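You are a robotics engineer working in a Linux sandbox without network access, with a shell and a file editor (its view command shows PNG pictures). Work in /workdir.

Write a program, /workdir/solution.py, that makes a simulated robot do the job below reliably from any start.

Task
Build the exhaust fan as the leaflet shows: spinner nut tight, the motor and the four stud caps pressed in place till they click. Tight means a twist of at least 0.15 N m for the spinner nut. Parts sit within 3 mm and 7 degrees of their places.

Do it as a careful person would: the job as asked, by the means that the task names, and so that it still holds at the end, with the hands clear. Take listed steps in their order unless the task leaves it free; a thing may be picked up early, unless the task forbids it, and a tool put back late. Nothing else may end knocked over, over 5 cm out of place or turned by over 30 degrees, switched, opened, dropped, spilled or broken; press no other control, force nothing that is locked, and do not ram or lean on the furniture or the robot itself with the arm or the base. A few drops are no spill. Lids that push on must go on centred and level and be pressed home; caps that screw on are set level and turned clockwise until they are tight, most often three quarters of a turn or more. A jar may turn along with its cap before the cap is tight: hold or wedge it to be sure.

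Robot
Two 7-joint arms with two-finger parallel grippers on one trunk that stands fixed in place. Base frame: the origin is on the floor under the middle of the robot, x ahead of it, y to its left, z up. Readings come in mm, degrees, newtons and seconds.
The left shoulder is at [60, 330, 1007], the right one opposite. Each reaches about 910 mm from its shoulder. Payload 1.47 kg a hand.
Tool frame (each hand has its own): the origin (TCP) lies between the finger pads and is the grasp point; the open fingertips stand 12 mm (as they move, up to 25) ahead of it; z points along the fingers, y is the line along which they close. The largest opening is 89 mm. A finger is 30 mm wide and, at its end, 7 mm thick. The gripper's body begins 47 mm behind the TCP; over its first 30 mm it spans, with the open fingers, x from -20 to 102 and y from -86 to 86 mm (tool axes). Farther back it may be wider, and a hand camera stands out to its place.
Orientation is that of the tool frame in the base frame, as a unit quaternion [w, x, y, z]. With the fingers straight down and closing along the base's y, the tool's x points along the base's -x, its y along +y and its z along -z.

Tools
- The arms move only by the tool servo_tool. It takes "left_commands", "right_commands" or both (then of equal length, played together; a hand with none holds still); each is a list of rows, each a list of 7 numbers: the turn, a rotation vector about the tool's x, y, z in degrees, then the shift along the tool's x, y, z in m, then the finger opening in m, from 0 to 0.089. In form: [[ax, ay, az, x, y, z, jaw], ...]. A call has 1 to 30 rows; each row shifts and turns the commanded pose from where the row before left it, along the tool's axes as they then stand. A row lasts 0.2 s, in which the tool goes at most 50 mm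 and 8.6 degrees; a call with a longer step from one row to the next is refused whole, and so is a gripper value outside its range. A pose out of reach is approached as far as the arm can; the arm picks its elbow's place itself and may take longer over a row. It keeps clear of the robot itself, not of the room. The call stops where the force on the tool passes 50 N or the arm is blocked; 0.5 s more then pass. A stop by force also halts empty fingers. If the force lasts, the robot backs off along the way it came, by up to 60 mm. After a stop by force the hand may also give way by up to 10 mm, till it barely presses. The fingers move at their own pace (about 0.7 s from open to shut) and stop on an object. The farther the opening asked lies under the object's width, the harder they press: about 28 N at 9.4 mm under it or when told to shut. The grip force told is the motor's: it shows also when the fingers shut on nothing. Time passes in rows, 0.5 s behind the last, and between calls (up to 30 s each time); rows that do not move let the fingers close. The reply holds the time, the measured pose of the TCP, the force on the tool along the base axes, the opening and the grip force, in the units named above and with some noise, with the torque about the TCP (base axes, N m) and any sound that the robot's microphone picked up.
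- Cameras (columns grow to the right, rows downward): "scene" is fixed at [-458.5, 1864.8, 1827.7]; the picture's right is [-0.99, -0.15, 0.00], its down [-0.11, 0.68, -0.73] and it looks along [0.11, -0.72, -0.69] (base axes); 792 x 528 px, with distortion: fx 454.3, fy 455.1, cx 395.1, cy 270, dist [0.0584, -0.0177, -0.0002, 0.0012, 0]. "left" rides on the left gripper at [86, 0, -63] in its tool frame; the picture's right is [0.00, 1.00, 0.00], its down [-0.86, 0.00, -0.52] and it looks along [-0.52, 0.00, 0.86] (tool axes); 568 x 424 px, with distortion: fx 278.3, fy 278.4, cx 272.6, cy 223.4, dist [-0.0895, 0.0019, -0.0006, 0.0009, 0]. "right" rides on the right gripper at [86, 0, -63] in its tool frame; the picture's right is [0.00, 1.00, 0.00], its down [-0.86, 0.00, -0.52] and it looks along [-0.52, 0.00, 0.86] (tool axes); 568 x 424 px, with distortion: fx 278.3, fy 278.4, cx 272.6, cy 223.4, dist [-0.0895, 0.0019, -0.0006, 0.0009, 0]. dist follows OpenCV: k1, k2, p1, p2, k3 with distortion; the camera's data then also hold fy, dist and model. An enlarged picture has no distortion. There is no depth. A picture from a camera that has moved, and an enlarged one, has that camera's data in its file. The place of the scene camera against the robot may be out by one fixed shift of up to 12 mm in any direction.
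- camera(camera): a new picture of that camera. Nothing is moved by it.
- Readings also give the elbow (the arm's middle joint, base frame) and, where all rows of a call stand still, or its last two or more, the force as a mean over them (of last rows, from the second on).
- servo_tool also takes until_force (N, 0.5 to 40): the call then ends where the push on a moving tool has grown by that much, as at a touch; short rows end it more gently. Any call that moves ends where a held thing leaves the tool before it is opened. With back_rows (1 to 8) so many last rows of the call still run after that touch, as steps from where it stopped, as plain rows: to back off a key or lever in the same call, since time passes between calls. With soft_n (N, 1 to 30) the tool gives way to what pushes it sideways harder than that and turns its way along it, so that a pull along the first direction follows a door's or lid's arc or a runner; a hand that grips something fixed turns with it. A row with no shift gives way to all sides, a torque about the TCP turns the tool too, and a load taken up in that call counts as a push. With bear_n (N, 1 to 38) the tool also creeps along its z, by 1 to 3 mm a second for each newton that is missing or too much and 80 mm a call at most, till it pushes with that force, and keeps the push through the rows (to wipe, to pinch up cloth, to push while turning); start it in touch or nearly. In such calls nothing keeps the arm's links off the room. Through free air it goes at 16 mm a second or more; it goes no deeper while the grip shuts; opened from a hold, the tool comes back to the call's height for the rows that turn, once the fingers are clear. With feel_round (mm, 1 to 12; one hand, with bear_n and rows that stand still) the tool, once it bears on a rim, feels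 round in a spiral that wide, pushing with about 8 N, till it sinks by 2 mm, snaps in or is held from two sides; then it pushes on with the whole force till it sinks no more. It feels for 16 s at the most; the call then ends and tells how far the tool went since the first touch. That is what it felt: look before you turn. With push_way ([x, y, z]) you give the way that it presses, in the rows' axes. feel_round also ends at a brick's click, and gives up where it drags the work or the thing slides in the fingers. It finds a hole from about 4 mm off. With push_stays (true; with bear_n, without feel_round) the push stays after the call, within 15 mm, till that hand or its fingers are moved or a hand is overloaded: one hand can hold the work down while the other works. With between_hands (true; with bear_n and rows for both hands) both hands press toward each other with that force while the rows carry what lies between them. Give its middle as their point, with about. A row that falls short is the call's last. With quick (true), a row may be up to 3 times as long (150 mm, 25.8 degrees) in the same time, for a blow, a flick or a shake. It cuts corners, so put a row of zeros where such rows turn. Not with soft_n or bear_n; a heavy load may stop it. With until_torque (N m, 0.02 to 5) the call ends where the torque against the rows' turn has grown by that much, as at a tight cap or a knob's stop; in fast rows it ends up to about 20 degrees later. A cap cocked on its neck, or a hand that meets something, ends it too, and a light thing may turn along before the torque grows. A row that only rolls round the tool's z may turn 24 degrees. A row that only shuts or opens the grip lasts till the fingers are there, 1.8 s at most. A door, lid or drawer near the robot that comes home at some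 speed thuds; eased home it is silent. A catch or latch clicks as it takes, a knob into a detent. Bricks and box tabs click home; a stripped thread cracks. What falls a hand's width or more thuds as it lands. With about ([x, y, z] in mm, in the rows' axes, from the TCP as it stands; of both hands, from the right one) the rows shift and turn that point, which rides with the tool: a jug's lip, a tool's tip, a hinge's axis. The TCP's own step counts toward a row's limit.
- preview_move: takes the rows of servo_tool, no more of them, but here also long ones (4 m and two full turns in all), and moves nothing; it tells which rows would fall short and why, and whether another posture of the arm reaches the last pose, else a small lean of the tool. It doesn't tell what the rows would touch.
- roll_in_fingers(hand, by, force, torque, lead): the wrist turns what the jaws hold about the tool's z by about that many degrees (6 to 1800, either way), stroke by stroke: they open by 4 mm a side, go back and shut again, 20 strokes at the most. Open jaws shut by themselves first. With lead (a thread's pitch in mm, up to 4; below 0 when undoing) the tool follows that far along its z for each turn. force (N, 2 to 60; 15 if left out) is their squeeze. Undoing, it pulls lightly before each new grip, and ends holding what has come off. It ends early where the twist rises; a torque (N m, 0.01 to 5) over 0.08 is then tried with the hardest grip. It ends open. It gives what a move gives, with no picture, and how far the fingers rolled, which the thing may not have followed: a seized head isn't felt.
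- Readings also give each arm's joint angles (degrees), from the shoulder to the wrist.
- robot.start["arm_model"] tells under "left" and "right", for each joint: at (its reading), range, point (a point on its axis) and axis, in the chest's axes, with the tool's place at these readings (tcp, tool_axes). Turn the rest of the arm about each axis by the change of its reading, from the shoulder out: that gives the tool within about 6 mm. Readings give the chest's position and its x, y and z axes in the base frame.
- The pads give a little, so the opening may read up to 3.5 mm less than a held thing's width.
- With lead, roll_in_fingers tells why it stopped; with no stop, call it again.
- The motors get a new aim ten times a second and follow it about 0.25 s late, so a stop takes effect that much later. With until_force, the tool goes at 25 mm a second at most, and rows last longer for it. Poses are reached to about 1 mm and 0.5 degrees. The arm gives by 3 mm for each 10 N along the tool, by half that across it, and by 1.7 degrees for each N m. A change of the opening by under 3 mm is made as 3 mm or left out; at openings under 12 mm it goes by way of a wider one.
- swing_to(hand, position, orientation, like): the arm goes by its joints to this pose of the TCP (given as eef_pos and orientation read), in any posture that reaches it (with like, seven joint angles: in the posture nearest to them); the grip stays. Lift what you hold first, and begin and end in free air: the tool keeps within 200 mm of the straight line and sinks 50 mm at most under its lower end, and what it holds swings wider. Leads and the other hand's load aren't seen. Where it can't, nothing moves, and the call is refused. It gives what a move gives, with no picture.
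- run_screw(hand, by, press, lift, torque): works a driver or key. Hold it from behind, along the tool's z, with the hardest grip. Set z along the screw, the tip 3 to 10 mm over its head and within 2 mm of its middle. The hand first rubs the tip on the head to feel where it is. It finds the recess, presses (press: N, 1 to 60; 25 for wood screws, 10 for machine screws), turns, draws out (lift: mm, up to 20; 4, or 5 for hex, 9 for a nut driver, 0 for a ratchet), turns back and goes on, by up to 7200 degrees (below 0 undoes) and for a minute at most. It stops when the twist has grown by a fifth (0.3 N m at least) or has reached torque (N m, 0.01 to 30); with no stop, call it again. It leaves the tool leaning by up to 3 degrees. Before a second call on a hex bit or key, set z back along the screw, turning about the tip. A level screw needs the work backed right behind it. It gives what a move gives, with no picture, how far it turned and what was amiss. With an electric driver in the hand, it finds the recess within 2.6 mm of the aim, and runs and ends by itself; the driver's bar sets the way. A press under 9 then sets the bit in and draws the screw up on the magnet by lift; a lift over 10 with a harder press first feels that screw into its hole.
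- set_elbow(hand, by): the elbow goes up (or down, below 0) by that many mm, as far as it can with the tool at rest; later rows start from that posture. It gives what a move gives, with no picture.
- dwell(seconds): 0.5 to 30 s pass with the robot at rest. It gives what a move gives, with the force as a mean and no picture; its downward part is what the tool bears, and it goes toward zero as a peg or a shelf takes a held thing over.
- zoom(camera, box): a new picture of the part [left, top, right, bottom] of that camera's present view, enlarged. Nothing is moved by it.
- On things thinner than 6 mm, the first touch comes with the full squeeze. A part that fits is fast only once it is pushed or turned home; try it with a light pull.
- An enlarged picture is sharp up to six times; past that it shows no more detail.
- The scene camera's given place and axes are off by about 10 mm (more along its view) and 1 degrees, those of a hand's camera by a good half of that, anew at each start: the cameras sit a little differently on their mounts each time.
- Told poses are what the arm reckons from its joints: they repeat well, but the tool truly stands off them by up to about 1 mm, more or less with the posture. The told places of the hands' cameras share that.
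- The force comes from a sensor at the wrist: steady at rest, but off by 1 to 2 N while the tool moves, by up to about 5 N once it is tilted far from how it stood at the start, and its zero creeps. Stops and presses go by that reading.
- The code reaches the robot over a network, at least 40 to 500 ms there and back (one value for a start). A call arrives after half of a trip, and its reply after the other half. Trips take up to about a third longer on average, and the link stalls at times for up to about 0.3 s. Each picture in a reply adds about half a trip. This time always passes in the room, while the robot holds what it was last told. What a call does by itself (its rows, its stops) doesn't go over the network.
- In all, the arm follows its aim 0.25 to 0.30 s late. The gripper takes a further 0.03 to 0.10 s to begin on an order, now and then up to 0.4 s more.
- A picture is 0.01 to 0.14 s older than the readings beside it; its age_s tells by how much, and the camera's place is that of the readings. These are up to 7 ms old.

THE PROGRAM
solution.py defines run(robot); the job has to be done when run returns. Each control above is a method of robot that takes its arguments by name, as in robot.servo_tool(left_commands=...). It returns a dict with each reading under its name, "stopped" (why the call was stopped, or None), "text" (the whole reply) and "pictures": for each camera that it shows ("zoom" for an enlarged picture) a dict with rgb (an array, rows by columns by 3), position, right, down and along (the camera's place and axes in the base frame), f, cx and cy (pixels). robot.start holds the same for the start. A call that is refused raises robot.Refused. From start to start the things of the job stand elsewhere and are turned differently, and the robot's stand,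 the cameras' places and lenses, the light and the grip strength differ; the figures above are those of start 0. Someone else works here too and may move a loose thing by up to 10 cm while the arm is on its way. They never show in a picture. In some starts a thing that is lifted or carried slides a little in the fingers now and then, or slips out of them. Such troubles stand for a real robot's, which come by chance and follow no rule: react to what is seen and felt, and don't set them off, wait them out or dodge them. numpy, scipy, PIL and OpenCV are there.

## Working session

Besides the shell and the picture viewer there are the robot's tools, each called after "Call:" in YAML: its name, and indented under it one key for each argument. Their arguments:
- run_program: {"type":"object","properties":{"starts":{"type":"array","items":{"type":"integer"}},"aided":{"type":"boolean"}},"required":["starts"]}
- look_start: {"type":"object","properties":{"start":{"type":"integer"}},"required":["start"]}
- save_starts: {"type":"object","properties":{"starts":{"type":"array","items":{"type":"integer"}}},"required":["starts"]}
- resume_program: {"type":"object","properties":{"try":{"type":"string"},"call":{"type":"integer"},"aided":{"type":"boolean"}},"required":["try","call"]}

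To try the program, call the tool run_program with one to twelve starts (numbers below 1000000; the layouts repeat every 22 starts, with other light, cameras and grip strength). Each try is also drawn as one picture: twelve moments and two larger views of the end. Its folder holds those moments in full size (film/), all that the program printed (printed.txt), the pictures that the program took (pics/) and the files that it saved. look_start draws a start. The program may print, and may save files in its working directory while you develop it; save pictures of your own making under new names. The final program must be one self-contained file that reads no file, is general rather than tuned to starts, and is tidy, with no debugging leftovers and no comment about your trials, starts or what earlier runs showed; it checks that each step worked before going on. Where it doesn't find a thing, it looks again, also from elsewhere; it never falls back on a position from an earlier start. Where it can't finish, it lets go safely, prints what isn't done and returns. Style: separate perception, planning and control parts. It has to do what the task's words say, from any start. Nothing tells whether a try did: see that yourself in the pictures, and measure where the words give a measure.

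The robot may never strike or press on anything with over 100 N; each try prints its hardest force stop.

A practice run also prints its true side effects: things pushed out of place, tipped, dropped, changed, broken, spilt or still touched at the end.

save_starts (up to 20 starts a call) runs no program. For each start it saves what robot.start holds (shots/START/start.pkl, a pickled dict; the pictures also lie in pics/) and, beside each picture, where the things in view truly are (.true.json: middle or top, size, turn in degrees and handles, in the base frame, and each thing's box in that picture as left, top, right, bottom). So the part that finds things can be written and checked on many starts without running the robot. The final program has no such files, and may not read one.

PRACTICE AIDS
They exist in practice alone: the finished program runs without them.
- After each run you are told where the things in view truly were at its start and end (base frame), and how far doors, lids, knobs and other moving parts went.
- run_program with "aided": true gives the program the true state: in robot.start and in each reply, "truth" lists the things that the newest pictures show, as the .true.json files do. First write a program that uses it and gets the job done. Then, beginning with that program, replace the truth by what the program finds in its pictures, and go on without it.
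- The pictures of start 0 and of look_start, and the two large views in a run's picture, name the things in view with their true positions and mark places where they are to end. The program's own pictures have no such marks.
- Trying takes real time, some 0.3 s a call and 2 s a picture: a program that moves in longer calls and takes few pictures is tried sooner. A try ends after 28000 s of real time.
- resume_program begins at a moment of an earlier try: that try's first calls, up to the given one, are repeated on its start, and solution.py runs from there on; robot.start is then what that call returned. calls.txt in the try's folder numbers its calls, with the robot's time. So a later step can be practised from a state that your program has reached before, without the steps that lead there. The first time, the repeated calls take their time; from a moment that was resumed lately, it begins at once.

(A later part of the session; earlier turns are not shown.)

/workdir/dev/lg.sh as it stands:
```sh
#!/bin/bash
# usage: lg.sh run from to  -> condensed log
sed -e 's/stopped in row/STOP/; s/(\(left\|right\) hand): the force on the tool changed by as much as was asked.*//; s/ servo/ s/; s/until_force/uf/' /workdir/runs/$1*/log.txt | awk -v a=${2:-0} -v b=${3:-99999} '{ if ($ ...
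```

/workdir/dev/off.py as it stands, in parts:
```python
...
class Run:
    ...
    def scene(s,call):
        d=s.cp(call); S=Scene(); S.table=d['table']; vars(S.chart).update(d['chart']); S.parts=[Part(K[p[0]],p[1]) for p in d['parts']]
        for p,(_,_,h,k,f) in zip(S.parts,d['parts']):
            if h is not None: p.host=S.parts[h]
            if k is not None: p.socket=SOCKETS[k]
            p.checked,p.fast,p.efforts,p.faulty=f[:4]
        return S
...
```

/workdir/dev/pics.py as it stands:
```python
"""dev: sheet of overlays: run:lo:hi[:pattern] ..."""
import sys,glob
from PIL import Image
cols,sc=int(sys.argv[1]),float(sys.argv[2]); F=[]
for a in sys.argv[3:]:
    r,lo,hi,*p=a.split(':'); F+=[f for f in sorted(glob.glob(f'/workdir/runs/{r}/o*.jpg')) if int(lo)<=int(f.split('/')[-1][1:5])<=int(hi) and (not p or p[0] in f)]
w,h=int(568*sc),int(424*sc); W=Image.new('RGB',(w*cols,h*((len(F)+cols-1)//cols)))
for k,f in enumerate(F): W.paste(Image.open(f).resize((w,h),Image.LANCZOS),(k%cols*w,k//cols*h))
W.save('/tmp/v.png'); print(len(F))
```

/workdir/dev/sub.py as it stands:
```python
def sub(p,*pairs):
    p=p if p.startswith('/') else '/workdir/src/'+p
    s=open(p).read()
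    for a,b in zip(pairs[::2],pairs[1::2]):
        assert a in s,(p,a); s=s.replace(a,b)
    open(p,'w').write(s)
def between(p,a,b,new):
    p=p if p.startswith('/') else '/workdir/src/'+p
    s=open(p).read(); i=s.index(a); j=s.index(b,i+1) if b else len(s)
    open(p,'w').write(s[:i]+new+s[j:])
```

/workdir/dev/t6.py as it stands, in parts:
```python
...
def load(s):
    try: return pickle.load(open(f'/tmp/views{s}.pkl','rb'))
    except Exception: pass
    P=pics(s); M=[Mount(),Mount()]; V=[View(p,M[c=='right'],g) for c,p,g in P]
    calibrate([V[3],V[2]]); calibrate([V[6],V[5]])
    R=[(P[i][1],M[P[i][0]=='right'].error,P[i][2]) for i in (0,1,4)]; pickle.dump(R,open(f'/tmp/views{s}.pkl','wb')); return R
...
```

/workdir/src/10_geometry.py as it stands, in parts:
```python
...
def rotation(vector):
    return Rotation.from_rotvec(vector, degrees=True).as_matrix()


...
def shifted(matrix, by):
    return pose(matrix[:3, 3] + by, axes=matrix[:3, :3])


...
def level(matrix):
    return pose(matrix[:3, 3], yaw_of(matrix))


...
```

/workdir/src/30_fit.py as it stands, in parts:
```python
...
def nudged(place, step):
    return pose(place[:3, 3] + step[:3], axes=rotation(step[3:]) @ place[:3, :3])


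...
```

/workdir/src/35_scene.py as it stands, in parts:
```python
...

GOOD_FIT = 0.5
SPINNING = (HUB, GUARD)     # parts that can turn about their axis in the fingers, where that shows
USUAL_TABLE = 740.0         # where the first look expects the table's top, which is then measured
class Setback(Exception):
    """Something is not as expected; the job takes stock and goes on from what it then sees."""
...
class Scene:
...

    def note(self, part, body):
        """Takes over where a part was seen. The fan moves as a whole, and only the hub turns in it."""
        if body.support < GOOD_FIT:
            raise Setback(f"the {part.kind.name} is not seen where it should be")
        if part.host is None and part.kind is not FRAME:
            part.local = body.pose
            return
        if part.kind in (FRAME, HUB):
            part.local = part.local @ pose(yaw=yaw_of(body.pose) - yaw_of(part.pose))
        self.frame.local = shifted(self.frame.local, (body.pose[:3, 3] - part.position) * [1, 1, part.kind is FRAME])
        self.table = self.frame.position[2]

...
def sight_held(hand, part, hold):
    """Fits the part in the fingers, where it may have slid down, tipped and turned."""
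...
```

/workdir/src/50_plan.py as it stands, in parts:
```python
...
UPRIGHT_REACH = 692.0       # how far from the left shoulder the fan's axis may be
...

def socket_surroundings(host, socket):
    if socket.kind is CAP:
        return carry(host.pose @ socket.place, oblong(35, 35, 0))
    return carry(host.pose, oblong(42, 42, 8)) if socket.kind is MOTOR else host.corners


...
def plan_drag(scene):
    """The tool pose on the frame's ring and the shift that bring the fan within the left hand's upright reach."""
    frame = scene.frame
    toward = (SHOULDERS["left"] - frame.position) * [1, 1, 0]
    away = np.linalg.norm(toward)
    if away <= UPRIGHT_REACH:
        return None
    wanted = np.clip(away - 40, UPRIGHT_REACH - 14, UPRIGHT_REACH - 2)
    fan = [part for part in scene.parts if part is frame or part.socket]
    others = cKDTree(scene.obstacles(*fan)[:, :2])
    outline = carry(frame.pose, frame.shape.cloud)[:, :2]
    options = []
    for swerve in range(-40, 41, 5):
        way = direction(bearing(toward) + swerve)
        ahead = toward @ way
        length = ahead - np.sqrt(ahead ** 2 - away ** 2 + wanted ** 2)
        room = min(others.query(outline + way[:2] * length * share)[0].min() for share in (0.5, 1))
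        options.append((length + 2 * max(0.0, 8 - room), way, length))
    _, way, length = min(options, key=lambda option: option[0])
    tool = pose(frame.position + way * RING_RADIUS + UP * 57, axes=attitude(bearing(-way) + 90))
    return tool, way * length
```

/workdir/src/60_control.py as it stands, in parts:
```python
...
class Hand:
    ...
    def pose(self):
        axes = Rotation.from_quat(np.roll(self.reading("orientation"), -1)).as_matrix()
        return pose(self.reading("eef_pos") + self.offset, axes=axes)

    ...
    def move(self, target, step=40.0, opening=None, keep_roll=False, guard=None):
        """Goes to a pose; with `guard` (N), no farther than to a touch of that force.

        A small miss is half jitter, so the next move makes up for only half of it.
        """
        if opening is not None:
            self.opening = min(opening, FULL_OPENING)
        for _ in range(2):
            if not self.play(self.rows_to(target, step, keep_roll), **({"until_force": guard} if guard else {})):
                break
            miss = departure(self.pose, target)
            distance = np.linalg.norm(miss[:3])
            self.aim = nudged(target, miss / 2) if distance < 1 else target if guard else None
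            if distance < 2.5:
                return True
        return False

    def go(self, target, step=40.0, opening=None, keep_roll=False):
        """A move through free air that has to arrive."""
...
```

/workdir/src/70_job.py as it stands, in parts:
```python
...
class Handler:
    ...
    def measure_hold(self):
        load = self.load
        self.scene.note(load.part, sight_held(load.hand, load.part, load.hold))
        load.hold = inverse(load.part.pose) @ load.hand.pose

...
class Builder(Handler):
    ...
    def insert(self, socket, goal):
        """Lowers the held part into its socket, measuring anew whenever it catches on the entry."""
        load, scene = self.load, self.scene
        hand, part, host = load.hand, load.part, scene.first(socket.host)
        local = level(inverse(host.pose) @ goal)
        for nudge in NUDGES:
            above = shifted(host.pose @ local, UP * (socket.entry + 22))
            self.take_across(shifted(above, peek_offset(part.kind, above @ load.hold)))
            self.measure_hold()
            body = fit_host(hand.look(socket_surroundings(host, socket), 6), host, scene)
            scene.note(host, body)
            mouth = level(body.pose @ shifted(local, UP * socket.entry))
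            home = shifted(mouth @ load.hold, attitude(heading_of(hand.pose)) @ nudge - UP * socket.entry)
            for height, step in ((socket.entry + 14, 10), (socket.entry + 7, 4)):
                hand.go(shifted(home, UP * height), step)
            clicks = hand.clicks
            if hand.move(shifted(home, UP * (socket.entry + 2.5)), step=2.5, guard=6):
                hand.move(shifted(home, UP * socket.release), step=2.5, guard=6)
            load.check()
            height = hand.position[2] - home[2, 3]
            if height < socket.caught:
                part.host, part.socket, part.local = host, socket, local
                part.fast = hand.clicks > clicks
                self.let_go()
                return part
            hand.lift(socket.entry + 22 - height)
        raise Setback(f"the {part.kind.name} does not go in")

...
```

```bash
cd /workdir && grep -E "SEE fit_host frame|CHECKPOINT" runs/027_start16/log.txt | awk '/CHECK/{printf "\n%s ",$2} /SEE/{printf "%s%s ",$5,$6}'; echo; for s in 12 17; do grep -E -B1 "INSERT vane [12]" runs/027_start$s/log.txt | grep -v "^--" | sed -e 's/stopped in row/STOP/; s/(\(left\|right\) hand): the force on the tool changed by as much as was asked.*//; s/ servo/ s/; s/until_force/uf/' | paste - - | awk '{$2=$3=$4=$5=$6=$7="";print}' | cut -c1-190; done; W=150 dev/lg.sh 027_start12 238 262 | grep SEE;  W=150 dev/lg.sh 027_start17 226 252 | grep SEE
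```

```text
survey 
motor [683.81,30.19, [684.17,30.01, [684.16,30.4, 
hub [671.48,34.96, 
vane [671.55,34.74, 
vane [671.48,34.72, 
vane [671.26,34.92, 
vane [671.44,35.11, 
vane [671.52,34.79, 
spinner [672.11,35.23, [671.6,34.92, [671.59,34.71, [671.86,35.49, 
guard [671.03,35.64, [671.8,36.25, 
stud [671.55,35.48, [671.33,35.54, [671.43,35.58, 
stud [671.33,35.22, [671.11,35.52, [671.48,35.63, 
stud [671.19,35.31, [670.98,35.37, [671.23,35.52, 
stud [671.16,35.12, [671.84,35.36, [671.66,35.61, 
212       [705.2, 143.2, 817.5] h268.2 t1.2 F [-0.6, 0.4, 2.5] M [0.01, 0.0, 0.04] g 10.4 INSERT vane 1 MISS ahead 0.25 left 0.11 up 9.2 heading 268
222       [704.9, 142.8, 817.3] h264.2 t1.1 F [-0.3, 0.4, 2.3] M [-0.03, -0.01, 0.03] g 10.4 INSERT vane 1 in ahead 0.38 left 0.20 up 8.4 heading 264
247       [713.9, 150.0, 818.0] h-24.1 t4.1 F [0.0, 0.9, 2.3] M [-0.06, 0.03, 0.0] g 10.4 INSERT vane 2 MISS ahead 0.18 left 0.89 up 9.5 heading -24
257       [713.7, 149.6, 818.1] h-24.7 t4.3 F [0.2, 0.8, 2.4] M [-0.01, 0.01, 0.01] g 10.4 INSERT vane 2 MISS ahead 0.20 left 0.57 up 9.3 heading -25
267       [712.9, 149.2, 817.9] h-26.3 t4.2 F [-0.9, 0.5, 3.3] M [0.0, 0.02, 0.01] g 10.4 INSERT vane 2 MISS ahead -0.10 left -0.01 up 9.2 heading -26
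277       [713.6, 148.8, 819.8] h-27.4 t4.2 F [-1.2, 1.0, 0.2] M [-0.04, 0.02, 0.0] g 10.4 STOP 3 INSERT vane 2 MISS ahead 1.00 left 0.25 up 11.3 heading -27
287       [712.8, 148.5, 818.0] h-28.7 t4.2 F [-0.9, 1.1, 2.9] M [-0.01, 0.05, 0.0] g 10.4 INSERT vane 2 MISS ahead -0.04 left -0.11 up 9.3 heading -29
297       [713.5, 149.2, 818.2] h-31.6 t4.0 F [-0.3, 0.5, 2.5] M [-0.08, 0.04, 0.0] g 10.4 INSERT vane 2 MISS ahead 0.31 left 0.90 up 9.5 heading -32
307       [713.4, 149.8, 818.3] h-28.9 t4.3 F [-0.6, 1.0, 2.6] M [0.01, -0.01, 0.0] g 10.4 INSERT vane 2 MISS ahead -0.11 left 1.14 up 9.2 heading -29
318       [713.3, 148.6, 819.5] h-27.3 t4.0 F [-2.6, 1.6, 4.3] M [-0.04, 0.02, 0.0] g 10.4 INSERT vane 2 MISS ahead 0.47 left 0.24 up 10.6 heading -27
390       [714.5, 147.9, 817.5] h-30.6 t0.4 F [-0.6, -0.1, 0.3] M [0.02, -0.08, 0.03] g 10.8 INSERT vane 2 in ahead 0.09 left 0.19 up 7.1 heading -31
233       [676.6, 31.7, 817.5] h-85.5 t3.9 F [-0.1, -0.4, 2.9] M [0.07, 0.01, -0.01] g 10.5 INSERT vane 1 MISS ahead -0.47 left 0.29 up 9.4 heading -85
243       [676.1, 31.6, 817.3] h-85.9 t3.8 F [-0.8, -0.3, 3.2] M [0.09, 0.05, 0.0] g 10.5 INSERT vane 1 MISS ahead 0.16 left 0.21 up 9.0 heading -86
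253       [675.9, 32.0, 817.5] h-87.5 t3.8 F [-1.0, -0.5, 3.4] M [0.06, 0.07, -0.01] g 10.5 INSERT vane 1 MISS ahead -0.22 left 0.11 up 9.0 heading -87
263       [675.1, 30.9, 817.6] h268.6 t3.6 F [-1.3, 0.5, 3.6] M [0.11, 0.07, 0.01] g 10.5 INSERT vane 1 MISS ahead 0.90 left -0.30 up 9.2 heading 269
274       [675.2, 30.9, 817.5] h266.4 t3.8 F [-1.2, 0.3, 3.5] M [0.1, 0.05, 0.0] g 10.5 INSERT vane 1 MISS ahead -0.20 left 0.52 up 9.8 heading 266
285       [676.4, 30.7, 819.6] h265.3 t3.9 F [-0.7, 0.9, 4.7] M [0.08, 0.04, 0.0] g 10.5 INSERT vane 1 MISS ahead -0.12 left 1.97 up 10.7 heading 265
295       [675.8, 31.8, 817.3] h265.5 t3.5 F [0.5, -0.3, 2.7] M [0.08, 0.0, 0.0] g 10.5 INSERT vane 1 MISS ahead -0.07 left 0.68 up 8.9 heading 265
305       [674.9, 31.6, 817.4] h264.5 t3.5 F [0.1, -0.2, 0.6] M [0.03, 0.0, 0.0] g 10.5 STOP 4 INSERT vane 1 in ahead 0.52 left -0.28 up 8.7 heading 264
346       [686.2, 36.2, 817.0] h-23.4 t0.5 F [0.3, -0.3, 0.8] M [0.08, 0.03, -0.02] g 10.5 INSERT vane 2 in ahead 0.25 left 0.30 up 8.2 heading -23
       SEE held vane 0.94 [708.7, 108.86, 808.32] yaw -24.1 lean 2.7 d [-0.9, 0.1, -0.3, 2.4, 0.6, 0.2]
       SEE fit_host hub 0.83 [706.37, 151.99, 770.04] yaw -96.2 lean 2.7 d [0.5, 0.4, -0.1, 2.6, 0.7, -1.5]
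       SEE held vane 0.96 [709.54, 109.06, 808.26] yaw -24.2 lean 0.2 d [0.1, -0.0, 0.1, 0.1, -0.1, 0.0]
       SEE fit_host hub 0.84 [706.2, 152.1, 769.96] yaw -96.7 lean 2.3 d [-0.2, 0.1, -0.2, 2.3, 0.2, 2.0]
       SEE held vane 0.96 [708.79, 109.04, 807.98] yaw -24.7 lean 0.3 d [0.1, -0.0, 0.0, -0.0, -0.2, 0.0]
       SEE fit_host hub 0.85 [706.26, 152.07, 769.95] yaw -98.2 lean 2.2 d [0.1, -0.0, -0.2, 2.2, -0.0, 0.5]
       SEE held vane 0.93 [638.51, 18.82, 808.36] yaw -84.8 lean 3.7 d [0.1, 1.1, 0.2, 3.5, 0.6, -0.0]
       SEE fit_host hub 0.83 [673.61, 41.39, 769.64] yaw -85.1 lean 0.3 d [-0.2, 0.1, -0.3, 0.3, 0.0, -0.1]
       SEE held vane 0.94 [637.25, 17.8, 807.19] yaw -84.8 lean 0.1 d [0.1, 0.0, 0.0, 0.0, -0.2, -0.1]
       SEE fit_host hub 0.84 [673.74, 41.78, 769.52] yaw -86.0 lean 0.2 d [0.1, 0.4, -0.4, 0.2, 0.0, -0.9]
       SEE held vane 0.94 [637.43, 18.65, 808.51] yaw -86.3 lean 0.6 d [0.0, -0.0, -0.0, -0.0, -0.1, -0.1]
       SEE fit_host hub 0.83 [673.59, 41.7, 769.62] yaw -87.0 lean 0.3 d [-0.2, -0.1, -0.3, 0.3, 0.0, -1.0]
```

```bash
cd /workdir && cat > /tmp/vp.py <<'EOF'
import sys,re,glob; sys.path.insert(0,'/workdir/dev')
import numpy as np
for d in sorted(glob.glob('/workdir/runs/027*')):
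    out=[]; cur=None
    for l in open(d+'/log.txt'):
        if l.startswith('PICK') and 'vane' in l: cur=[l.split()[1][0], re.search(r'tilt (\S+) (\S+) (\S+)',l).groups()]; 
        elif cur and 'SEE closely vane' in l: cur.append(float(re.search(r'lean (\S+)',l).group(1)))
        elif cur and 'SEE held vane' in l:
            yaw=np.radians(float(re.search(r'yaw (\S+)',l).group(1))); dd=eval(l[l.index(' d ')+3:]); c,s=np.cos(yaw),np.sin(yaw)
            cur+=[round(c*dd[3]+s*dd[4],1),round(-s*dd[3]+c*dd[4],1),float(re.search(r'lean (\S+)',l).group(1))]
            if cur[0]=='r': cur=None
            else: out.append(cur); cur=None
    print(d[-7:],' | '.join('%s/%s lean%.1f roll%.1f pitch%.1f =%.1f'%(c[1][1],c[1][2],*c[2:]) for c in out))
EOF
python /tmp/vp.py; W=150 dev/lg.sh 027_start16 118 170 | grep -v "SEE\|INSP" | tail -22
```

```text
start11 11/-9.5 lean2.2 roll1.1 pitch-2.3 =2.7 | 11/-9.5 lean21.1 roll0.0 pitch0.0 =0.1 | 11/-9.5 lean21.0 roll-0.4 pitch-0.0 =0.8 | 11/-9.5 lean21.0 roll-0.8 pitch0.1 =0.7 | 11/-9.5 lean21.0 roll1.0 pitch-0.3 =1.2
start12 11/-9.5 lean2.8 roll2.2 pitch-1.2 =2.3 | 11/-9.5 lean2.9 roll1.9 pitch1.5 =2.7 | 11/-9.5 lean4.2 roll3.3 pitch-3.3 =4.3 | 11/-9.5 lean3.5 roll3.3 pitch-2.4 =3.8 | 11/-9.5 lean20.7 roll-0.1 pitch0.2 =0.4 | 11/-9.5 lean20.7 roll0.3 pitch0.3 =0.6
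start13 11/-9.5 lean2.9 roll3.6 pitch-2.7 =4.6 | 11/-9.5 lean21.2 roll1.2 pitch-0.5 =1.6 | 11/-9.5 lean20.9 roll0.3 pitch0.1 =0.5 | 11/-9.5 lean20.9 roll1.1 pitch-0.3 =1.1 | 11/-9.5 lean20.9 roll0.3 pitch0.1 =0.3
start15 11/-13 lean2.6 roll2.5 pitch-1.5 =3.1 | 11/-9.5 lean20.9 roll1.4 pitch-0.5 =1.2 | 11/-9.5 lean20.9 roll0.2 pitch-0.3 =0.3 | 11/-9.5 lean21.0 roll-0.2 pitch-0.1 =0.4 | 11/-9.5 lean21.0 roll-0.5 pitch-0.4 =0.5
start16 11/-9.5 lean21.1 roll-0.4 pitch-0.1 =0.4 | 11/-9.5 lean21.0 roll-1.3 pitch-0.4 =1.6 | 11/-9.5 lean20.9 roll-1.2 pitch-0.4 =1.1 | 11/-9.5 lean20.9 roll0.4 pitch0.1 =0.6 | 11/-9.5 lean20.9 roll-1.1 pitch-0.0 =1.3
start17 11/-9.5 lean21.2 roll-0.3 pitch3.5 =3.7 | 11/-9.5 lean21.1 roll0.7 pitch-0.1 =0.7 | 11/-9.5 lean21.0 roll-1.4 pitch-0.2 =1.2 | 11/-9.5 lean20.8 roll-1.2 pitch-0.2 =1.5 | 11/-9.5 lean20.9 roll-1.8 pitch-0.2 =1.8
start19 11/-9.5 lean2.8 roll4.2 pitch-3.0 =5.1 | 11/-9.5 lean21.2 roll-0.5 pitch-0.2 =0.7 | 11/-9.5 lean21.1 roll1.0 pitch-0.4 =1.0 | 11/-9.5 lean20.9 roll0.5 pitch-0.2 =0.3 | 11/-9.5 lean20.9 roll-3.5 pitch-0.5 =3.8
start20 11/-9.5 lean2.4 roll0.2 pitch-0.0 =0.2 | 11/-9.5 lean20.8 roll-0.0 pitch0.1 =0.4 | 11/-9.5 lean20.9 roll0.4 pitch0.0 =0.6 | 11/-9.5 lean21.1 roll-0.1 pitch0.1 =0.3 | 11/-9.5 lean21.0 roll0.1 pitch0.1 =0.2
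start21 11/-9.5 lean2.8 roll2.7 pitch-2.3 =3.4 | 11/-9.5 lean21.3 roll0.1 pitch0.0 =0.3 | 11/-9.5 lean21.2 roll1.0 pitch-0.2 =1.2 | 11/-9.5 lean20.8 roll-0.9 pitch-0.5 =1.0 | 11/-9.5 lean20.8 roll-1.4 pitch-0.0 =1.5
start22 11/-9.5 lean2.5 roll1.2 pitch-1.0 =1.6 | 11/-9.5 lean20.8 roll0.9 pitch-0.2 =0.9 | 11/-9.5 lean20.9 roll0.9 pitch-0.1 =0.9 | 11/-9.5 lean21.1 roll-2.0 pitch-0.2 =2.2 | 11/-9.5 lean21.1 roll0.1 pitch-0.0 =0.3
CHECKPOINT hub 118
PICK right hub [ 782. -306.  744.] lean 0 cost 0.7 tilt 10 5.5 1.8
PICK left hub [513.   0. 740.] lean 0 cost 0.0 tilt 0 5.5 1.8
INSERT hub in ahead 0.17 left -0.43 up -0.3 heading -27
```

```bash
cd /workdir && W=135 dev/lg.sh 027_start16 108 170 all | cut -c1-135 | awk '{$2="";print}' | sed 's/M \[[^]]*\]//'
```

```text
108  l s20 {'uf': 25} [697.2, 31.4, 795.1] h7.6 t3.5 F [-1.2, 0.7, 2.8]  g 16.0 STOP 14
109  l s 1 [696.6, 31.8, 800.7] h7.7 t3.1 F [-0.3, -0.1, -0.4]  g 16.0
110  l s 1 {'uf': 5} [697.7, 30.4, 798.9] h8.2 t4.7 F [-0.2, 0.2, 0.0]  g 16.0
111  l s28 {'uf': 40} [697.8, 30.9, 793.8] h8.4 t3.4 F [-1.2, 0.5, 2.7]  g 12.9 heard: snap | STOP 21
112  l s 1 [697.9, 30.3, 798.5] h8.4 t3.4 F [-0.5, -0.2, 0.0]  g 16.0
113  l s 4 [697.7, 30.0, 832.9] h8.4 t3.5 F [-0.3, -0.3, -0.2]  g 16.0
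114  l s 2 [697.1, 30.0, 863.1] h8.4 t3.5 F [-0.4, -0.4, -0.2]  g 16.0
115  l s 5 [685.8, 28.2, 861.0] h-25.9 t0.2 F [-0.3, 0.0, 0.2]  g 88.7
116  l s 2 [686.5, 28.4, 827.2] h-25.7 t0.3 F [-0.2, -0.1, 0.1]  g 88.7
SEE  frame 0.92 [684.16, 30.4, 739.87] yaw -81.8 lean 0.1 d [-0.0, 0.4, 0.1, 0.1, 0.1, 0.0]
SEE  motor 0.88 [683.97, 30.5, 743.34] yaw -81.8 lean 0.1 d [-0.2, 0.1, -0.5, 0.1, 0.1, 0.0]
INSPECTED  -0.5
118  l s 1 [686.3, 28.3, 827.1] h-25.7 t0.3 F [-0.1, 0.0, -0.1]  g 88.7
CHECKPOINT  118
119  l s 2 [686.8, 28.2, 862.3] h-25.7 t0.3 F [-0.3, 0.1, -0.7]  g 88.7
120  l s13 [608.9, 50.5, 861.9] h74.5 t0.4 F [-0.2, 0.0, 0.2]  g 19.7
121  l s 3 [608.7, 50.1, 817.0] h74.3 t0.2 F [-0.3, -0.2, -0.1]  g 19.7
122  l s 4 {'uf': 8} [608.7, 50.3, 797.2] h74.3 t0.2 F [-0.1, -0.3, -0.2]  g 19.7
123  l s 1 [609.2, 50.0, 797.6] h74.2 t0.2 F [1.4, -0.9, -0.2]  g 4.4
124  l s 3 {'uf': 20} [597.0, 53.7, 797.4] h74.4 t0.3 F [3.9, -1.6, 0.1]  g 4.4
125  l s 1 [596.6, 54.0, 797.4] h74.3 t0.3 F [-0.1, -0.4, 0.2]  g 4.4
126  l s 1 [596.5, 54.1, 797.3] h74.3 t0.3 F [-0.3, -0.1, 0.1]  g 20.1
127  l s 3 [595.9, 54.3, 827.0] h74.3 t0.3 F [0.0, 0.1, -0.1]  g 20.1
128  l s 2 [595.5, 53.9, 861.8] h74.3 t0.3 F [-0.2, 0.1, -0.4]  g 20.1
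129  l s13 [674.2, 31.9, 883.9] h-25.8 t0.2 F [-0.2, 0.0, -0.3]  g 88.7
SEE  frame 0.96 [671.32, 35.07, 739.56] yaw -81.6 lean 0.1 d [-0.6, 1.0, -0.3, 0.0, 0.1, 0.2]
PICK  hub [ 782. -306. 744.] lean 0 cost 0.7 tilt 10 5.5 1.8
131  l s 1 [674.0, 31.8, 883.6] h-25.7 t0.2 F [-0.4, 0.1, 0.0]  g 88.4
132  l s 9 [660.5, 355.1, 960.0] h-0.0 t20.1 F [-0.5, -0.2, -0.1]  g 88.7
133  r s 5 [778.5, -308.6, 842.4] h29.4 t10.0 F [-0.2, 0.1, -0.9]  g 69.7
134  r s 1 [777.9, -305.1, 842.2] h30.4 t10.0 F [-0.1, 0.1, -0.1]  g 69.7
SEE  hub 0.79 [781.8, -306.43, 743.85] yaw -96.0 lean 0.3 d [-0.4, -0.6, -0.4, -0.0, -0.0, -0.0]
136  r s 3 [776.9, -307.4, 797.7] h30.3 t10.3 F [-0.3, 0.3, -0.6]  g 56.8
SEE  hub 0.76 [781.77, -306.46, 743.69] yaw -95.9 lean 0.2 d [-0.0, -0.0, -0.2, 0.0, 0.0, 0.0]
138  r s 5 {'uf': 8} [776.9, -307.5, 774.6] h30.3 t10.3 F [-0.1, 0.1, -0.4]  g 56.8
139  r s 1 [776.8, -307.0, 774.8] h29.9 t10.1 F [-0.3, 0.1, -0.1]  g 44.5
140  r s 6 [776.3, -307.3, 828.6] h29.9 t10.1 F [-0.7, 0.6, -0.6]  g 44.5
141  r s17 [507.3, -1.1, 829.7] h35.5 t9.9 F [-0.2, 0.2, -0.3]  g 44.5
142  r s 4 [507.6, -1.6, 790.6] h36.1 t9.5 F [-0.3, 0.3, -0.5]  g 44.5
SEE  hub 0.82 [512.67, -0.88, 759.49] yaw -90.2 lean 0.3 d [0.1, -0.3, -0.2, 0.1, -0.2, -0.3]
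SEE  hub 0.82 [512.67, -0.88, 759.49] yaw -90.2 lean 0.3 d [0.1, -0.3, -0.2, 0.1, -0.2, -0.3]
144  r s 6 {'uf': 10} [508.2, -0.7, 770.8] h36.0 t9.9 F [-0.2, 0.0, 1.5]  g 44.5
145  r s 1 [508.9, -0.5, 771.0] h36.0 t9.8 F [-0.6, 0.1, 0.6]  g 44.5
146  r s 1 [508.9, -0.6, 770.9] h36.0 t9.8 F [-0.4, 0.2, -0.4]  g 56.4
147  r s 2 [508.9, -0.2, 796.6] h36.0 t9.8 F [0.2, 0.0, -0.4]  g 56.4
PICK  hub [513. 0. 740.] lean 0 cost 0.0 tilt 0 5.5 1.8
148  r s 4 [508.7, -0.3, 880.1] h36.0 t9.8 F [-0.5, 0.5, -0.1]  g 56.4
149  r s10 [658.5, -357.0, 959.6] h-0.2 t19.7 F [-0.2, 0.8, 0.2]  g 56.4
150  l s10 [515.6, 0.3, 868.7] h-36.3 t0.3 F [0.0, 0.3, -0.3]  g 69.7
151  l s 2 [514.4, -0.3, 835.3] h-36.2 t0.2 F [0.2, 0.0, -0.3]  g 69.7
SEE  hub 0.80 [510.53, 2.61, 739.5] yaw -90.1 lean 0.2 d [-2.8, 2.3, -0.2, 0.1, 0.2, 0.1]
153  l s 3 [511.4, 2.5, 792.3] h-36.2 t0.2 F [0.1, 0.1, 0.0]  g 56.8
SEE  hub 0.84 [510.4, 2.45, 739.0] yaw -90.1 lean 0.1 d [-0.1, -0.2, -0.5, -0.0, -0.0, 0.0]
155  l s 5 {'uf': 8} [512.3, 2.1, 768.1] h-36.2 t0.2 F [-0.2, 0.1, -0.3]  g 56.4
156  l s 1 [512.5, 2.3, 768.1] h-36.3 t0.2 F [-0.1, 0.2, 0.2]  g 44.5
157  l s 9 [512.3, 1.7, 850.5] h-36.3 t0.2 F [-0.2, -0.1, -0.6]  g 44.5
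158  l s 6 [646.2, 49.8, 850.1] h-27.5 t0.2 F [-0.2, 0.0, -0.3]  g 44.5
SEE  hub 0.80 [644.72, 49.99, 821.08] yaw -81.7 lean 0.2 d [0.2, 0.2, -0.3, 0.0, 0.0, -0.2]
SEE  hub 0.80 [644.72, 49.99, 821.07] yaw -81.7 lean 0.2 d [0.2, 0.2, -0.3, 0.0, 0.0, -0.2]
SEE  motor 0.89 [671.33, 35.06, 743.73] yaw -81.6 lean 0.1 d [0.0, -0.0, 0.2, 0.1, 0.1, -0.0]
161  l s 4 [673.1, 35.3, 843.1] h-27.5 t0.2 F [-0.3, -0.1, -0.2]  g 44.5
162  l s 2 [673.0, 35.5, 835.6] h-27.5 t0.3 F [-0.1, 0.1, -0.1]  g 44.5
163  l s 2 {'uf': 6} [672.8, 35.3, 830.8] h-27.5 t0.3 F [0.0, -0.3, -0.2]  g 44.5
164  l s14 {'uf': 6} [672.7, 34.6, 797.3] h-27.2 t0.0 F [-0.2, 0.0, 0.0]  g 44.5
INSERT  in ahead 0.17 left -0.43 up -0.3 heading -27
165  l s 1 [672.7, 34.5, 797.3] h-27.2 t0.0 F [-0.2, -0.4, 0.2]  g 56.4
166  l s 2 [672.7, 34.2, 826.1] h-27.2 t0.0 F [-0.3, -0.2, 0.0]  g 56.4
167  l s 2 [672.9, 34.3, 861.1] h-27.2 t0.0 F [-0.7, -0.4, -0.7]  g 56.4
168  l s 1 [673.2, 32.7, 862.2] h-25.7 t0.0 F [0.0, -0.1, 0.1]  g 88.7
169  l s 1 [673.3, 32.5, 850.8] h-25.7 t0.0 F [-0.4, -0.1, 0.0]  g 88.7
SEE  frame 0.91 [671.48, 34.96, 740.2] yaw -81.6 lean 0.1 d [0.1, -0.1, 0.6, -0.0, 0.0, 0.0]
SEE  hub 0.86 [671.02, 34.86, 768.36] yaw -81.3 lean 0.2 d [-0.5, -0.1, -0.8, 0.1, 0.1, 0.3]
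INSPECTED  -0.8
```

```bash
cd /workdir && python dev/pics.py 3 0.8 027_start13:247:248:held 027_start13:293:294:held 027_start19:577:578:held 027_start15:493:494:held 027_start12:165:166:held; W=160 dev/lg.sh 027_start19 388 395 all | awk '{$2="";print}' | sed 's/M \[[^]]*\]//';  W=160 dev/lg.sh 027_start19 513 516 all | awk '{$2="";print}' | sed 's/M \[[^]]*\]//'; grep "identify guard\|identify nut" runs/027_start19/log.txt | cut -c1-90
```

```text
6
388  l s 7 [659.9, 353.4, 960.3] h0.0 t19.8 F [-0.1, -0.1, 0.5]  g 88.8
389  r s 6 [713.9, -193.7, 835.8] h14.8 t0.3 F [1.0, -0.6, -1.2]  g 69.6
SEE  nut 0.69 [715.18, -193.04, 743.97] yaw -90.3 lean 0.1 d [0.3, 0.2, 1.1, 0.2, -0.0, -0.0]
391  r s 3 [715.1, -193.4, 793.9] h14.8 t0.2 F [0.6, -0.4, -0.2]  g 38.9
SEE  nut 0.72 [715.04, -193.16, 743.77] yaw -90.3 lean 0.1 d [-0.1, -0.1, -0.2, -0.1, -0.0, 0.1]
393  r s 4 {'uf': 8} [713.2, -191.2, 773.0] h14.8 t0.0 F [0.4, -0.3, -0.7]  g 38.4
394  r s 1 {'uf': 8} [713.4, -191.3, 773.2] h14.8 t0.0 F [0.5, -0.4, -0.7]  g 38.4
SETBACK  pick the fingers don't get down beside the spinner nut
SETBACK  complete the fingers don't get down beside the spinner nut
395  r s 1 [712.6, -190.8, 772.2] h14.8 t0.1 F [1.2, -1.1, 1.1]  g 38.9
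513  l s 4 {'uf': 8} [735.2, 355.2, 819.8] h-11.5 t0.5 F [-0.1, -0.5, 0.1]  g 40.0
514  l s 1 [734.9, 355.2, 820.3] h-11.5 t0.5 F [-0.4, -0.6, 0.5]  g 27.6
515  l s 9 [734.6, 355.7, 891.9] h-11.5 t0.4 F [0.1, -0.2, -0.1]  g 0.0 STOP 8 (left hand): the held thing left the tool; the comma
SETBACK  complete the left hand did not get there: STOP 8 (left hand): the held thing left the tool; the commanded pose is now the measured one
516  l s 1 [734.6, 355.7, 891.7] h-11.5 t0.5 F [-0.1, 0.1, 0.4]  g 0.0
       SEE identify guard 0.87 [735.4, 356.02, 743.65] yaw -86.4 lean 0.1 d [0.0, 0.0, -0.
       SEE identify nut 0.77 [714.93, -193.27, 742.87] yaw -90.3 lean 0.3 d [0.0, 0.0, -0.
       SEE identify guard 0.87 [735.34, 356.31, 743.4] yaw -86.4 lean 0.1 d [0.0, 0.0, -0.
       SEE identify nut 0.78 [715.03, -193.43, 742.84] yaw -90.2 lean 0.4 d [0.0, 0.0, -0.
       SEE identify guard 0.88 [729.63, 359.88, 743.36] yaw -89.1 lean 0.1 d [0.0, 0.0, -0
```

View /tmp/v.png

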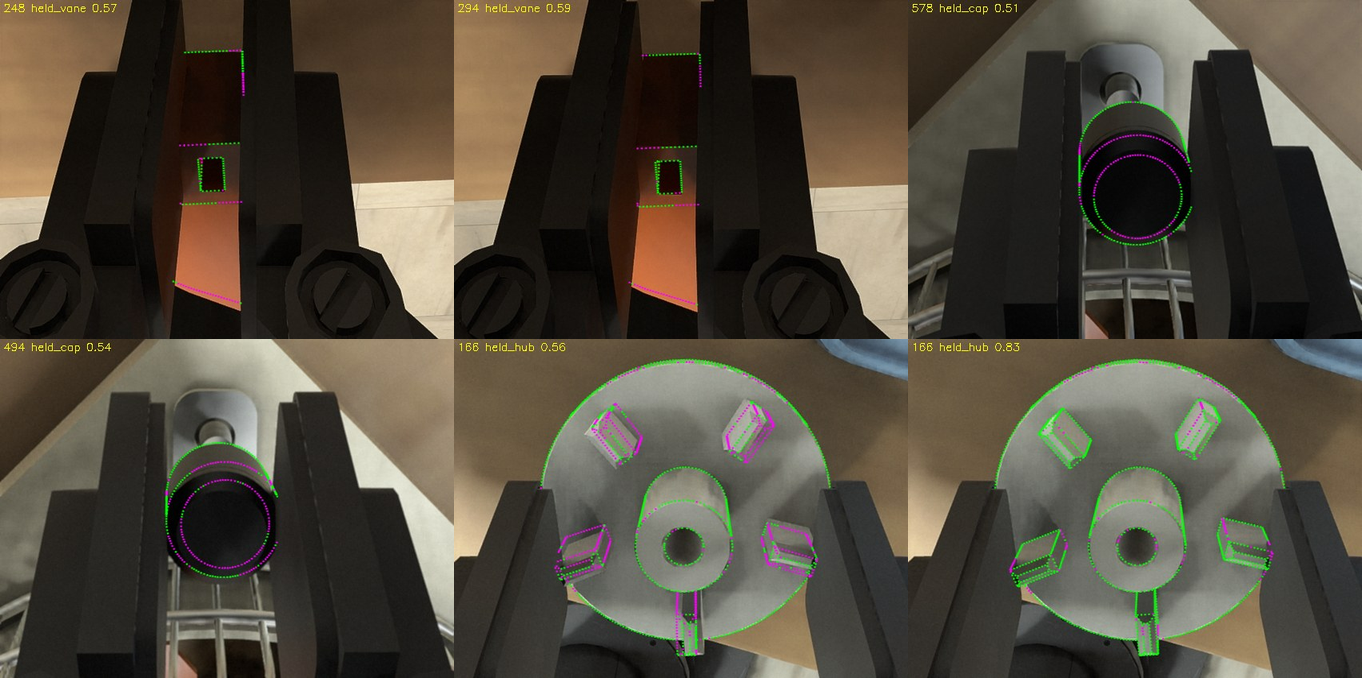

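```bash
cd /workdir/dev && python - <<'EOF'
from off import *
for run,calls in (('027_start19',(389,391,393,394,395,453,454,456,458,459)),('026_start9',(126,128,130,131))):
    R=Run(run)
    for c in calls:
        n,kw,r=R.L[c-R.first]
        if n!='zoom' and 'right_commands' in kw:
            print(c,r['right_eef_pos'],r['right_joint angles'],r['right_elbow'],np.array(kw['right_commands'])[:,3:6].sum(0)*1000,[l for l in r['text'].split('\n') if l.strip() and not l.startswith(('left_','right_','clock','chest'))])
print(R.L[0][2]['arm_model']['right']['range'])
EOF
cat /workdir/runs/02[567]*/log.txt | awk '/ SEE / && !/nothing/ {k=$2"."$3; n[k]++; v=$4+0; if(!(k in m)||v<m[k]){m3[k]=m2[k];m2[k]=m[k];m[k]=v} else if(m2[k]==""||v<m2[k]){m3[k]=m2[k];m2[k]=v} else if(m3[k]==""||v<m3[k]) m3[k]=v} END{for(k in n) printf "%s(%d) %s %s %s; ",k,n[k],m[k],m2[k],m3[k]}'
```

```text
389 [713.9, -193.7, 835.8] [13.1, 47.2, -2.1, 69.6, 1.8, 63.1, -3.9] [305.0, -275.0, 1168.0] [  45.07 -155.94  134.1 ] ["right joints allow a turn about the tool's z of: [200.0, -190.0]"]
391 [715.1, -193.4, 793.9] [13.0, 50.6, -1.9, 70.7, 1.8, 58.6, -4.0] [313.9, -273.1, 1152.1] [ 0.27 -0.44 43.09] ["right joints allow a turn about the tool's z of: [200.0, -190.0]"]
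393 [713.2, -191.2, 773.0] [13.2, 52.3, -1.9, 71.4, 1.8, 56.4, -3.8] [317.0, -271.0, 1145.1] [ 0.09 -0.64 18.6 ] ["right joints allow a turn about the tool's z of: [200.0, -190.0]"]
394 [713.4, -191.3, 773.2] [13.2, 52.3, -1.9, 71.4, 1.8, 56.4, -3.8] [317.0, -272.0, 1144.9] [0. 0. 0.] ["right joints allow a turn about the tool's z of: [200.0, -190.0]"]
395 [712.6, -190.8, 772.2] [13.3, 52.1, -1.9, 71.8, 1.8, 56.0, -3.6] [316.9, -271.0, 1145.0] [-1.22 -1.8   2.1 ] ["right joints allow a turn about the tool's z of: [200.0, -190.0]"]
459 [714.7, -192.1, 773.7] [12.3, 52.6, -0.6, 70.7, 0.4, 56.8, -3.3] [318.9, -273.9, 1142.8] [ 0.31 -0.2  19.1 ] ["right joints allow a turn about the tool's z of: [200.0, -190.0]"]
126 [779.2, -195.8, 841.5] [16.3, 54.7, -9.5, 58.9, 7.0, 57.0, 8.1] [320.9, -262.8, 1134.0] [  81.58 -158.35  147.03] ["right joints allow a turn about the tool's z of: [180.0, -200.0]"]
128 [778.1, -194.8, 797.3] [16.3, 57.6, -9.1, 61.1, 7.2, 51.9, 8.0] [326.1, -261.0, 1119.9] [-8.96 -0.88 43.91] ["right joints allow a turn about the tool's z of: [180.0, -200.0]"]
130 [777.8, -193.9, 772.6] [16.2, 59.8, -8.8, 61.2, 7.3, 49.5, 8.1] [330.1, -260.0, 1110.0] [-3.63 -0.33 22.38] ["right joints allow a turn about the tool's z of: [180.0, -200.0]"]
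131 [777.7, -194.4, 771.2] [16.2, 59.9, -8.8, 61.3, 7.3, 49.4, 8.1] [330.9, -259.9, 1109.0] [-0.47 -0.58  2.45] ["right joints allow a turn about the tool's z of: [180.0, -200.0]"]
[[-175.0, 175.0], [-116.0, 118.0], [-175.0, 175.0], [-3.0, 181.0], [-175.0, 175.0], [-95.0, 178.0], [-175.0, 175.0]]
standing.guard(19) 0.83 0.83 0.84; closely.motor(41) 0.14 0.68 0.72; standing.motor(41) 0.74 0.75 0.75; identify.hub(29) 0.72 0.73 0.74; fit_seated.guard(17) 0.74 0.82 0.82; fit_seated.motor(40) 0.83 0.83 0.83; standing.vane(179) 0.8 0.8 0.82; fit_host.motor(27) 0.77 0.78 0.82; standing.hub(42) 0.73 0.73 0.74; held.cap(68) 0.51 0.54 0.56; identify.motor(27) 0.66 0.66 0.67; identify.vane(152) 0.61 0.61 0.67; identify.guard(47) 0.56 0.57 0.57; held.nut(40) 0.67 0.68 0.69; fit_host.hub(370) 0.55 0.59 0.6; fit_seated.cap(136) 0.72 0.73 0.75; closely.cap(69) 0.08 0.67 0.68; held.guard(33) 0.5 0.51 0.72; fit_seated.nut(34) 0.76 0.79 0.8; closely.nut(35) 0.7 0.72 0.73; held.vane(200) 0.47 0.57 0.57; held.hub(71) 0.53 0.56 0.73; fit_host.frame(577) 0.69 0.73 0.74; identify.cap(195) 0.56 0.58 0.61; closely.guard(19) 0.75 0.75 0.77; closely.vane(179) 0.83 0.83 0.83; identify.nut(46) 0.59 0.61 0.61; standing.cap(69) 0.82 0.84 0.86; standing.nut(35) 0.69 0.7 0.72; fit_seated.hub(20) 0.78 0.85 0.85; held.motor(43) 0.76 0.76 0.76; frame.frame(60) 0.86 0.87 0.88; fit_seated.vane(220) 0.29 0.81 0.81; closely.hub(42) 0.05 0.74 0.74; 
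```

```bash
cd /workdir && python - <<'EOF'
import sys; sys.path.insert(0,'dev')
from sub import *
sub('60_control.py','''            self.aim = nudged(target, miss / 2) if distance < 1 else target if guard else None
            if distance < 2.5:
                return True
''','''            if distance < 2.5:
                self.aim = nudged(target, miss / 2) if distance < 1 else target if guard else None
                return True
            self.aim = None
''')
sub('50_plan.py','wanted = np.clip(away - 40, UPRIGHT_REACH - 14, UPRIGHT_REACH - 2)','wanted = np.clip(away - 40, UPRIGHT_REACH - 14, UPRIGHT_REACH - 4)')
sub('50_plan.py','''def socket_surroundings(''','''def entry_attitude(kind, hold):
    """A vane that droops in the fingers goes on drooping: levelling it would lower the fingers onto the hub."""
    droop = np.clip(np.degrees(np.arcsin(hold[0, 2])), 0, 3.5) if kind is VANE else 0.0
    return pose(axes=rotation([0, droop, 0]))


def socket_surroundings(''')
sub('70_job.py','''mouth = level(body.pose @ shifted(local, UP * socket.entry))
''','''mouth = level(body.pose @ shifted(local, UP * socket.entry)) @ entry_attitude(part.kind, load.hold)
''','''self.scene.note(load.part, sight_held(load.hand, load.part, load.hold))''','''self.scene.note(load.part, sight_held(load.hand, load.part, load.hold), FAIR_FIT)''')
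sub('35_scene.py','GOOD_FIT = 0.5\n','GOOD_FIT, FAIR_FIT = 0.5, 0.35\n','def note(self, part, body):','def note(self, part, body, least=GOOD_FIT):','if body.support < GOOD_FIT:\n            raise Setback(f"the {part.kind.name} is not seen where','if body.support < least:\n            raise Setback(f"the {part.kind.name} is not seen where')
EOF
cat > /tmp/mk.sh <<'EOF'
cd /workdir; cat src/*.py > /tmp/full.py; python -m pyflakes /tmp/full.py 2>/dev/null; awk 'length>120{print FILENAME": "FNR}' src/*.py; wc -l /tmp/full.py
EOF
bash /tmp/mk.sh; python - <<'EOF'
import json
for t in json.load(open('/workdir/shots/0/pics/000_scene.true.json'))['things']: print({k:v for k,v in t.items() if k!='box'})
EOF
```

```text
1833 /tmp/full.py
{'name': 'exhaust fan frame', 'centre': [702.0, 104.0, 762.0], 'size': [196.0, 196.0, 44.0], 'yaw': -87.0, 'tilt': 0, 'foot_top_z': [740.0, 784.0]}
{'name': 'blade hub', 'centre': [772.0, -217.0, 755.0], 'size': [56.0, 53.0, 22.0], 'yaw': -99.0, 'tilt': 0, 'foot_top_z': [744.0, 766.0]}
{'name': 'orange fan vane', 'centre': [598.0, -91.0, 753.0], 'size': [62.0, 50.0, 18.0], 'yaw': -99.0, 'tilt': 2, 'foot_top_z': [742.0, 763.0]}
{'name': 'orange fan vane', 'centre': [582.0, -190.0, 753.0], 'size': [62.0, 50.0, 18.0], 'yaw': -99.0, 'tilt': 2, 'foot_top_z': [742.0, 763.0]}
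{'name': 'orange fan vane', 'centre': [659.0, -101.0, 753.0], 'size': [62.0, 50.0, 18.0], 'yaw': -99.0, 'tilt': 2, 'foot_top_z': [742.0, 763.0]}
{'name': 'orange fan vane', 'centre': [643.0, -200.0, 753.0], 'size': [62.0, 50.0, 18.0], 'yaw': -99.0, 'tilt': 2, 'foot_top_z': [742.0, 763.0]}
{'name': 'orange fan vane', 'centre': [720.0, -111.0, 753.0], 'size': [62.0, 50.0, 18.0], 'yaw': -99.0, 'tilt': 2, 'foot_top_z': [742.0, 763.0]}
{'name': 'wire guard', 'centre': [723.0, 374.0, 776.0], 'size': [172.0, 172.0, 64.0], 'yaw': -90.0, 'tilt': 0, 'foot_top_z': [744.0, 808.0]}
{'name': 'square motor', 'centre': [789.0, -112.0, 772.0], 'size': [52.0, 52.0, 56.0], 'yaw': -99.0, 'tilt': 0, 'foot_top_z': [744.0, 800.0]}
{'name': 'spinner nut', 'centre': [705.0, -206.0, 753.0], 'size': [48.0, 48.0, 18.0], 'yaw': -99.0, 'tilt': 0, 'foot_top_z': [744.0, 762.0]}
{'name': 'stud cap', 'centre': [591.0, 449.0, 751.0], 'size': [16.0, 16.0, 15.0], 'yaw': -90.0, 'tilt': 0, 'foot_top_z': [744.0, 759.0]}
{'name': 'stud cap', 'centre': [591.0, 399.0, 751.0], 'size': [16.0, 16.0, 15.0], 'yaw': -90.0, 'tilt': 0, 'foot_top_z': [744.0, 759.0]}
{'name': 'stud cap', 'centre': [591.0, 349.0, 751.0], 'size': [16.0, 16.0, 15.0], 'yaw': -90.0, 'tilt': 0, 'foot_top_z': [744.0, 759.0]}
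{'name': 'stud cap', 'centre': [591.0, 299.0, 751.0], 'size': [16.0, 16.0, 15.0], 'yaw': -90.0, 'tilt': 0, 'foot_top_z': [744.0, 759.0]}
{'name': 'vane tray', 'centre': [689.0, -155.0, 747.0], 'size': [240.0, 280.0, 15.0], 'yaw': -99.0, 'tilt': 0, 'foot_top_z': [740.0, 755.0]}
{'name': 'guard tray', 'centre': [691.0, 374.0, 746.0], 'size': [240.0, 280.0, 12.0], 'yaw': -90.0, 'tilt': 0, 'foot_top_z': [740.0, 752.0]}
```

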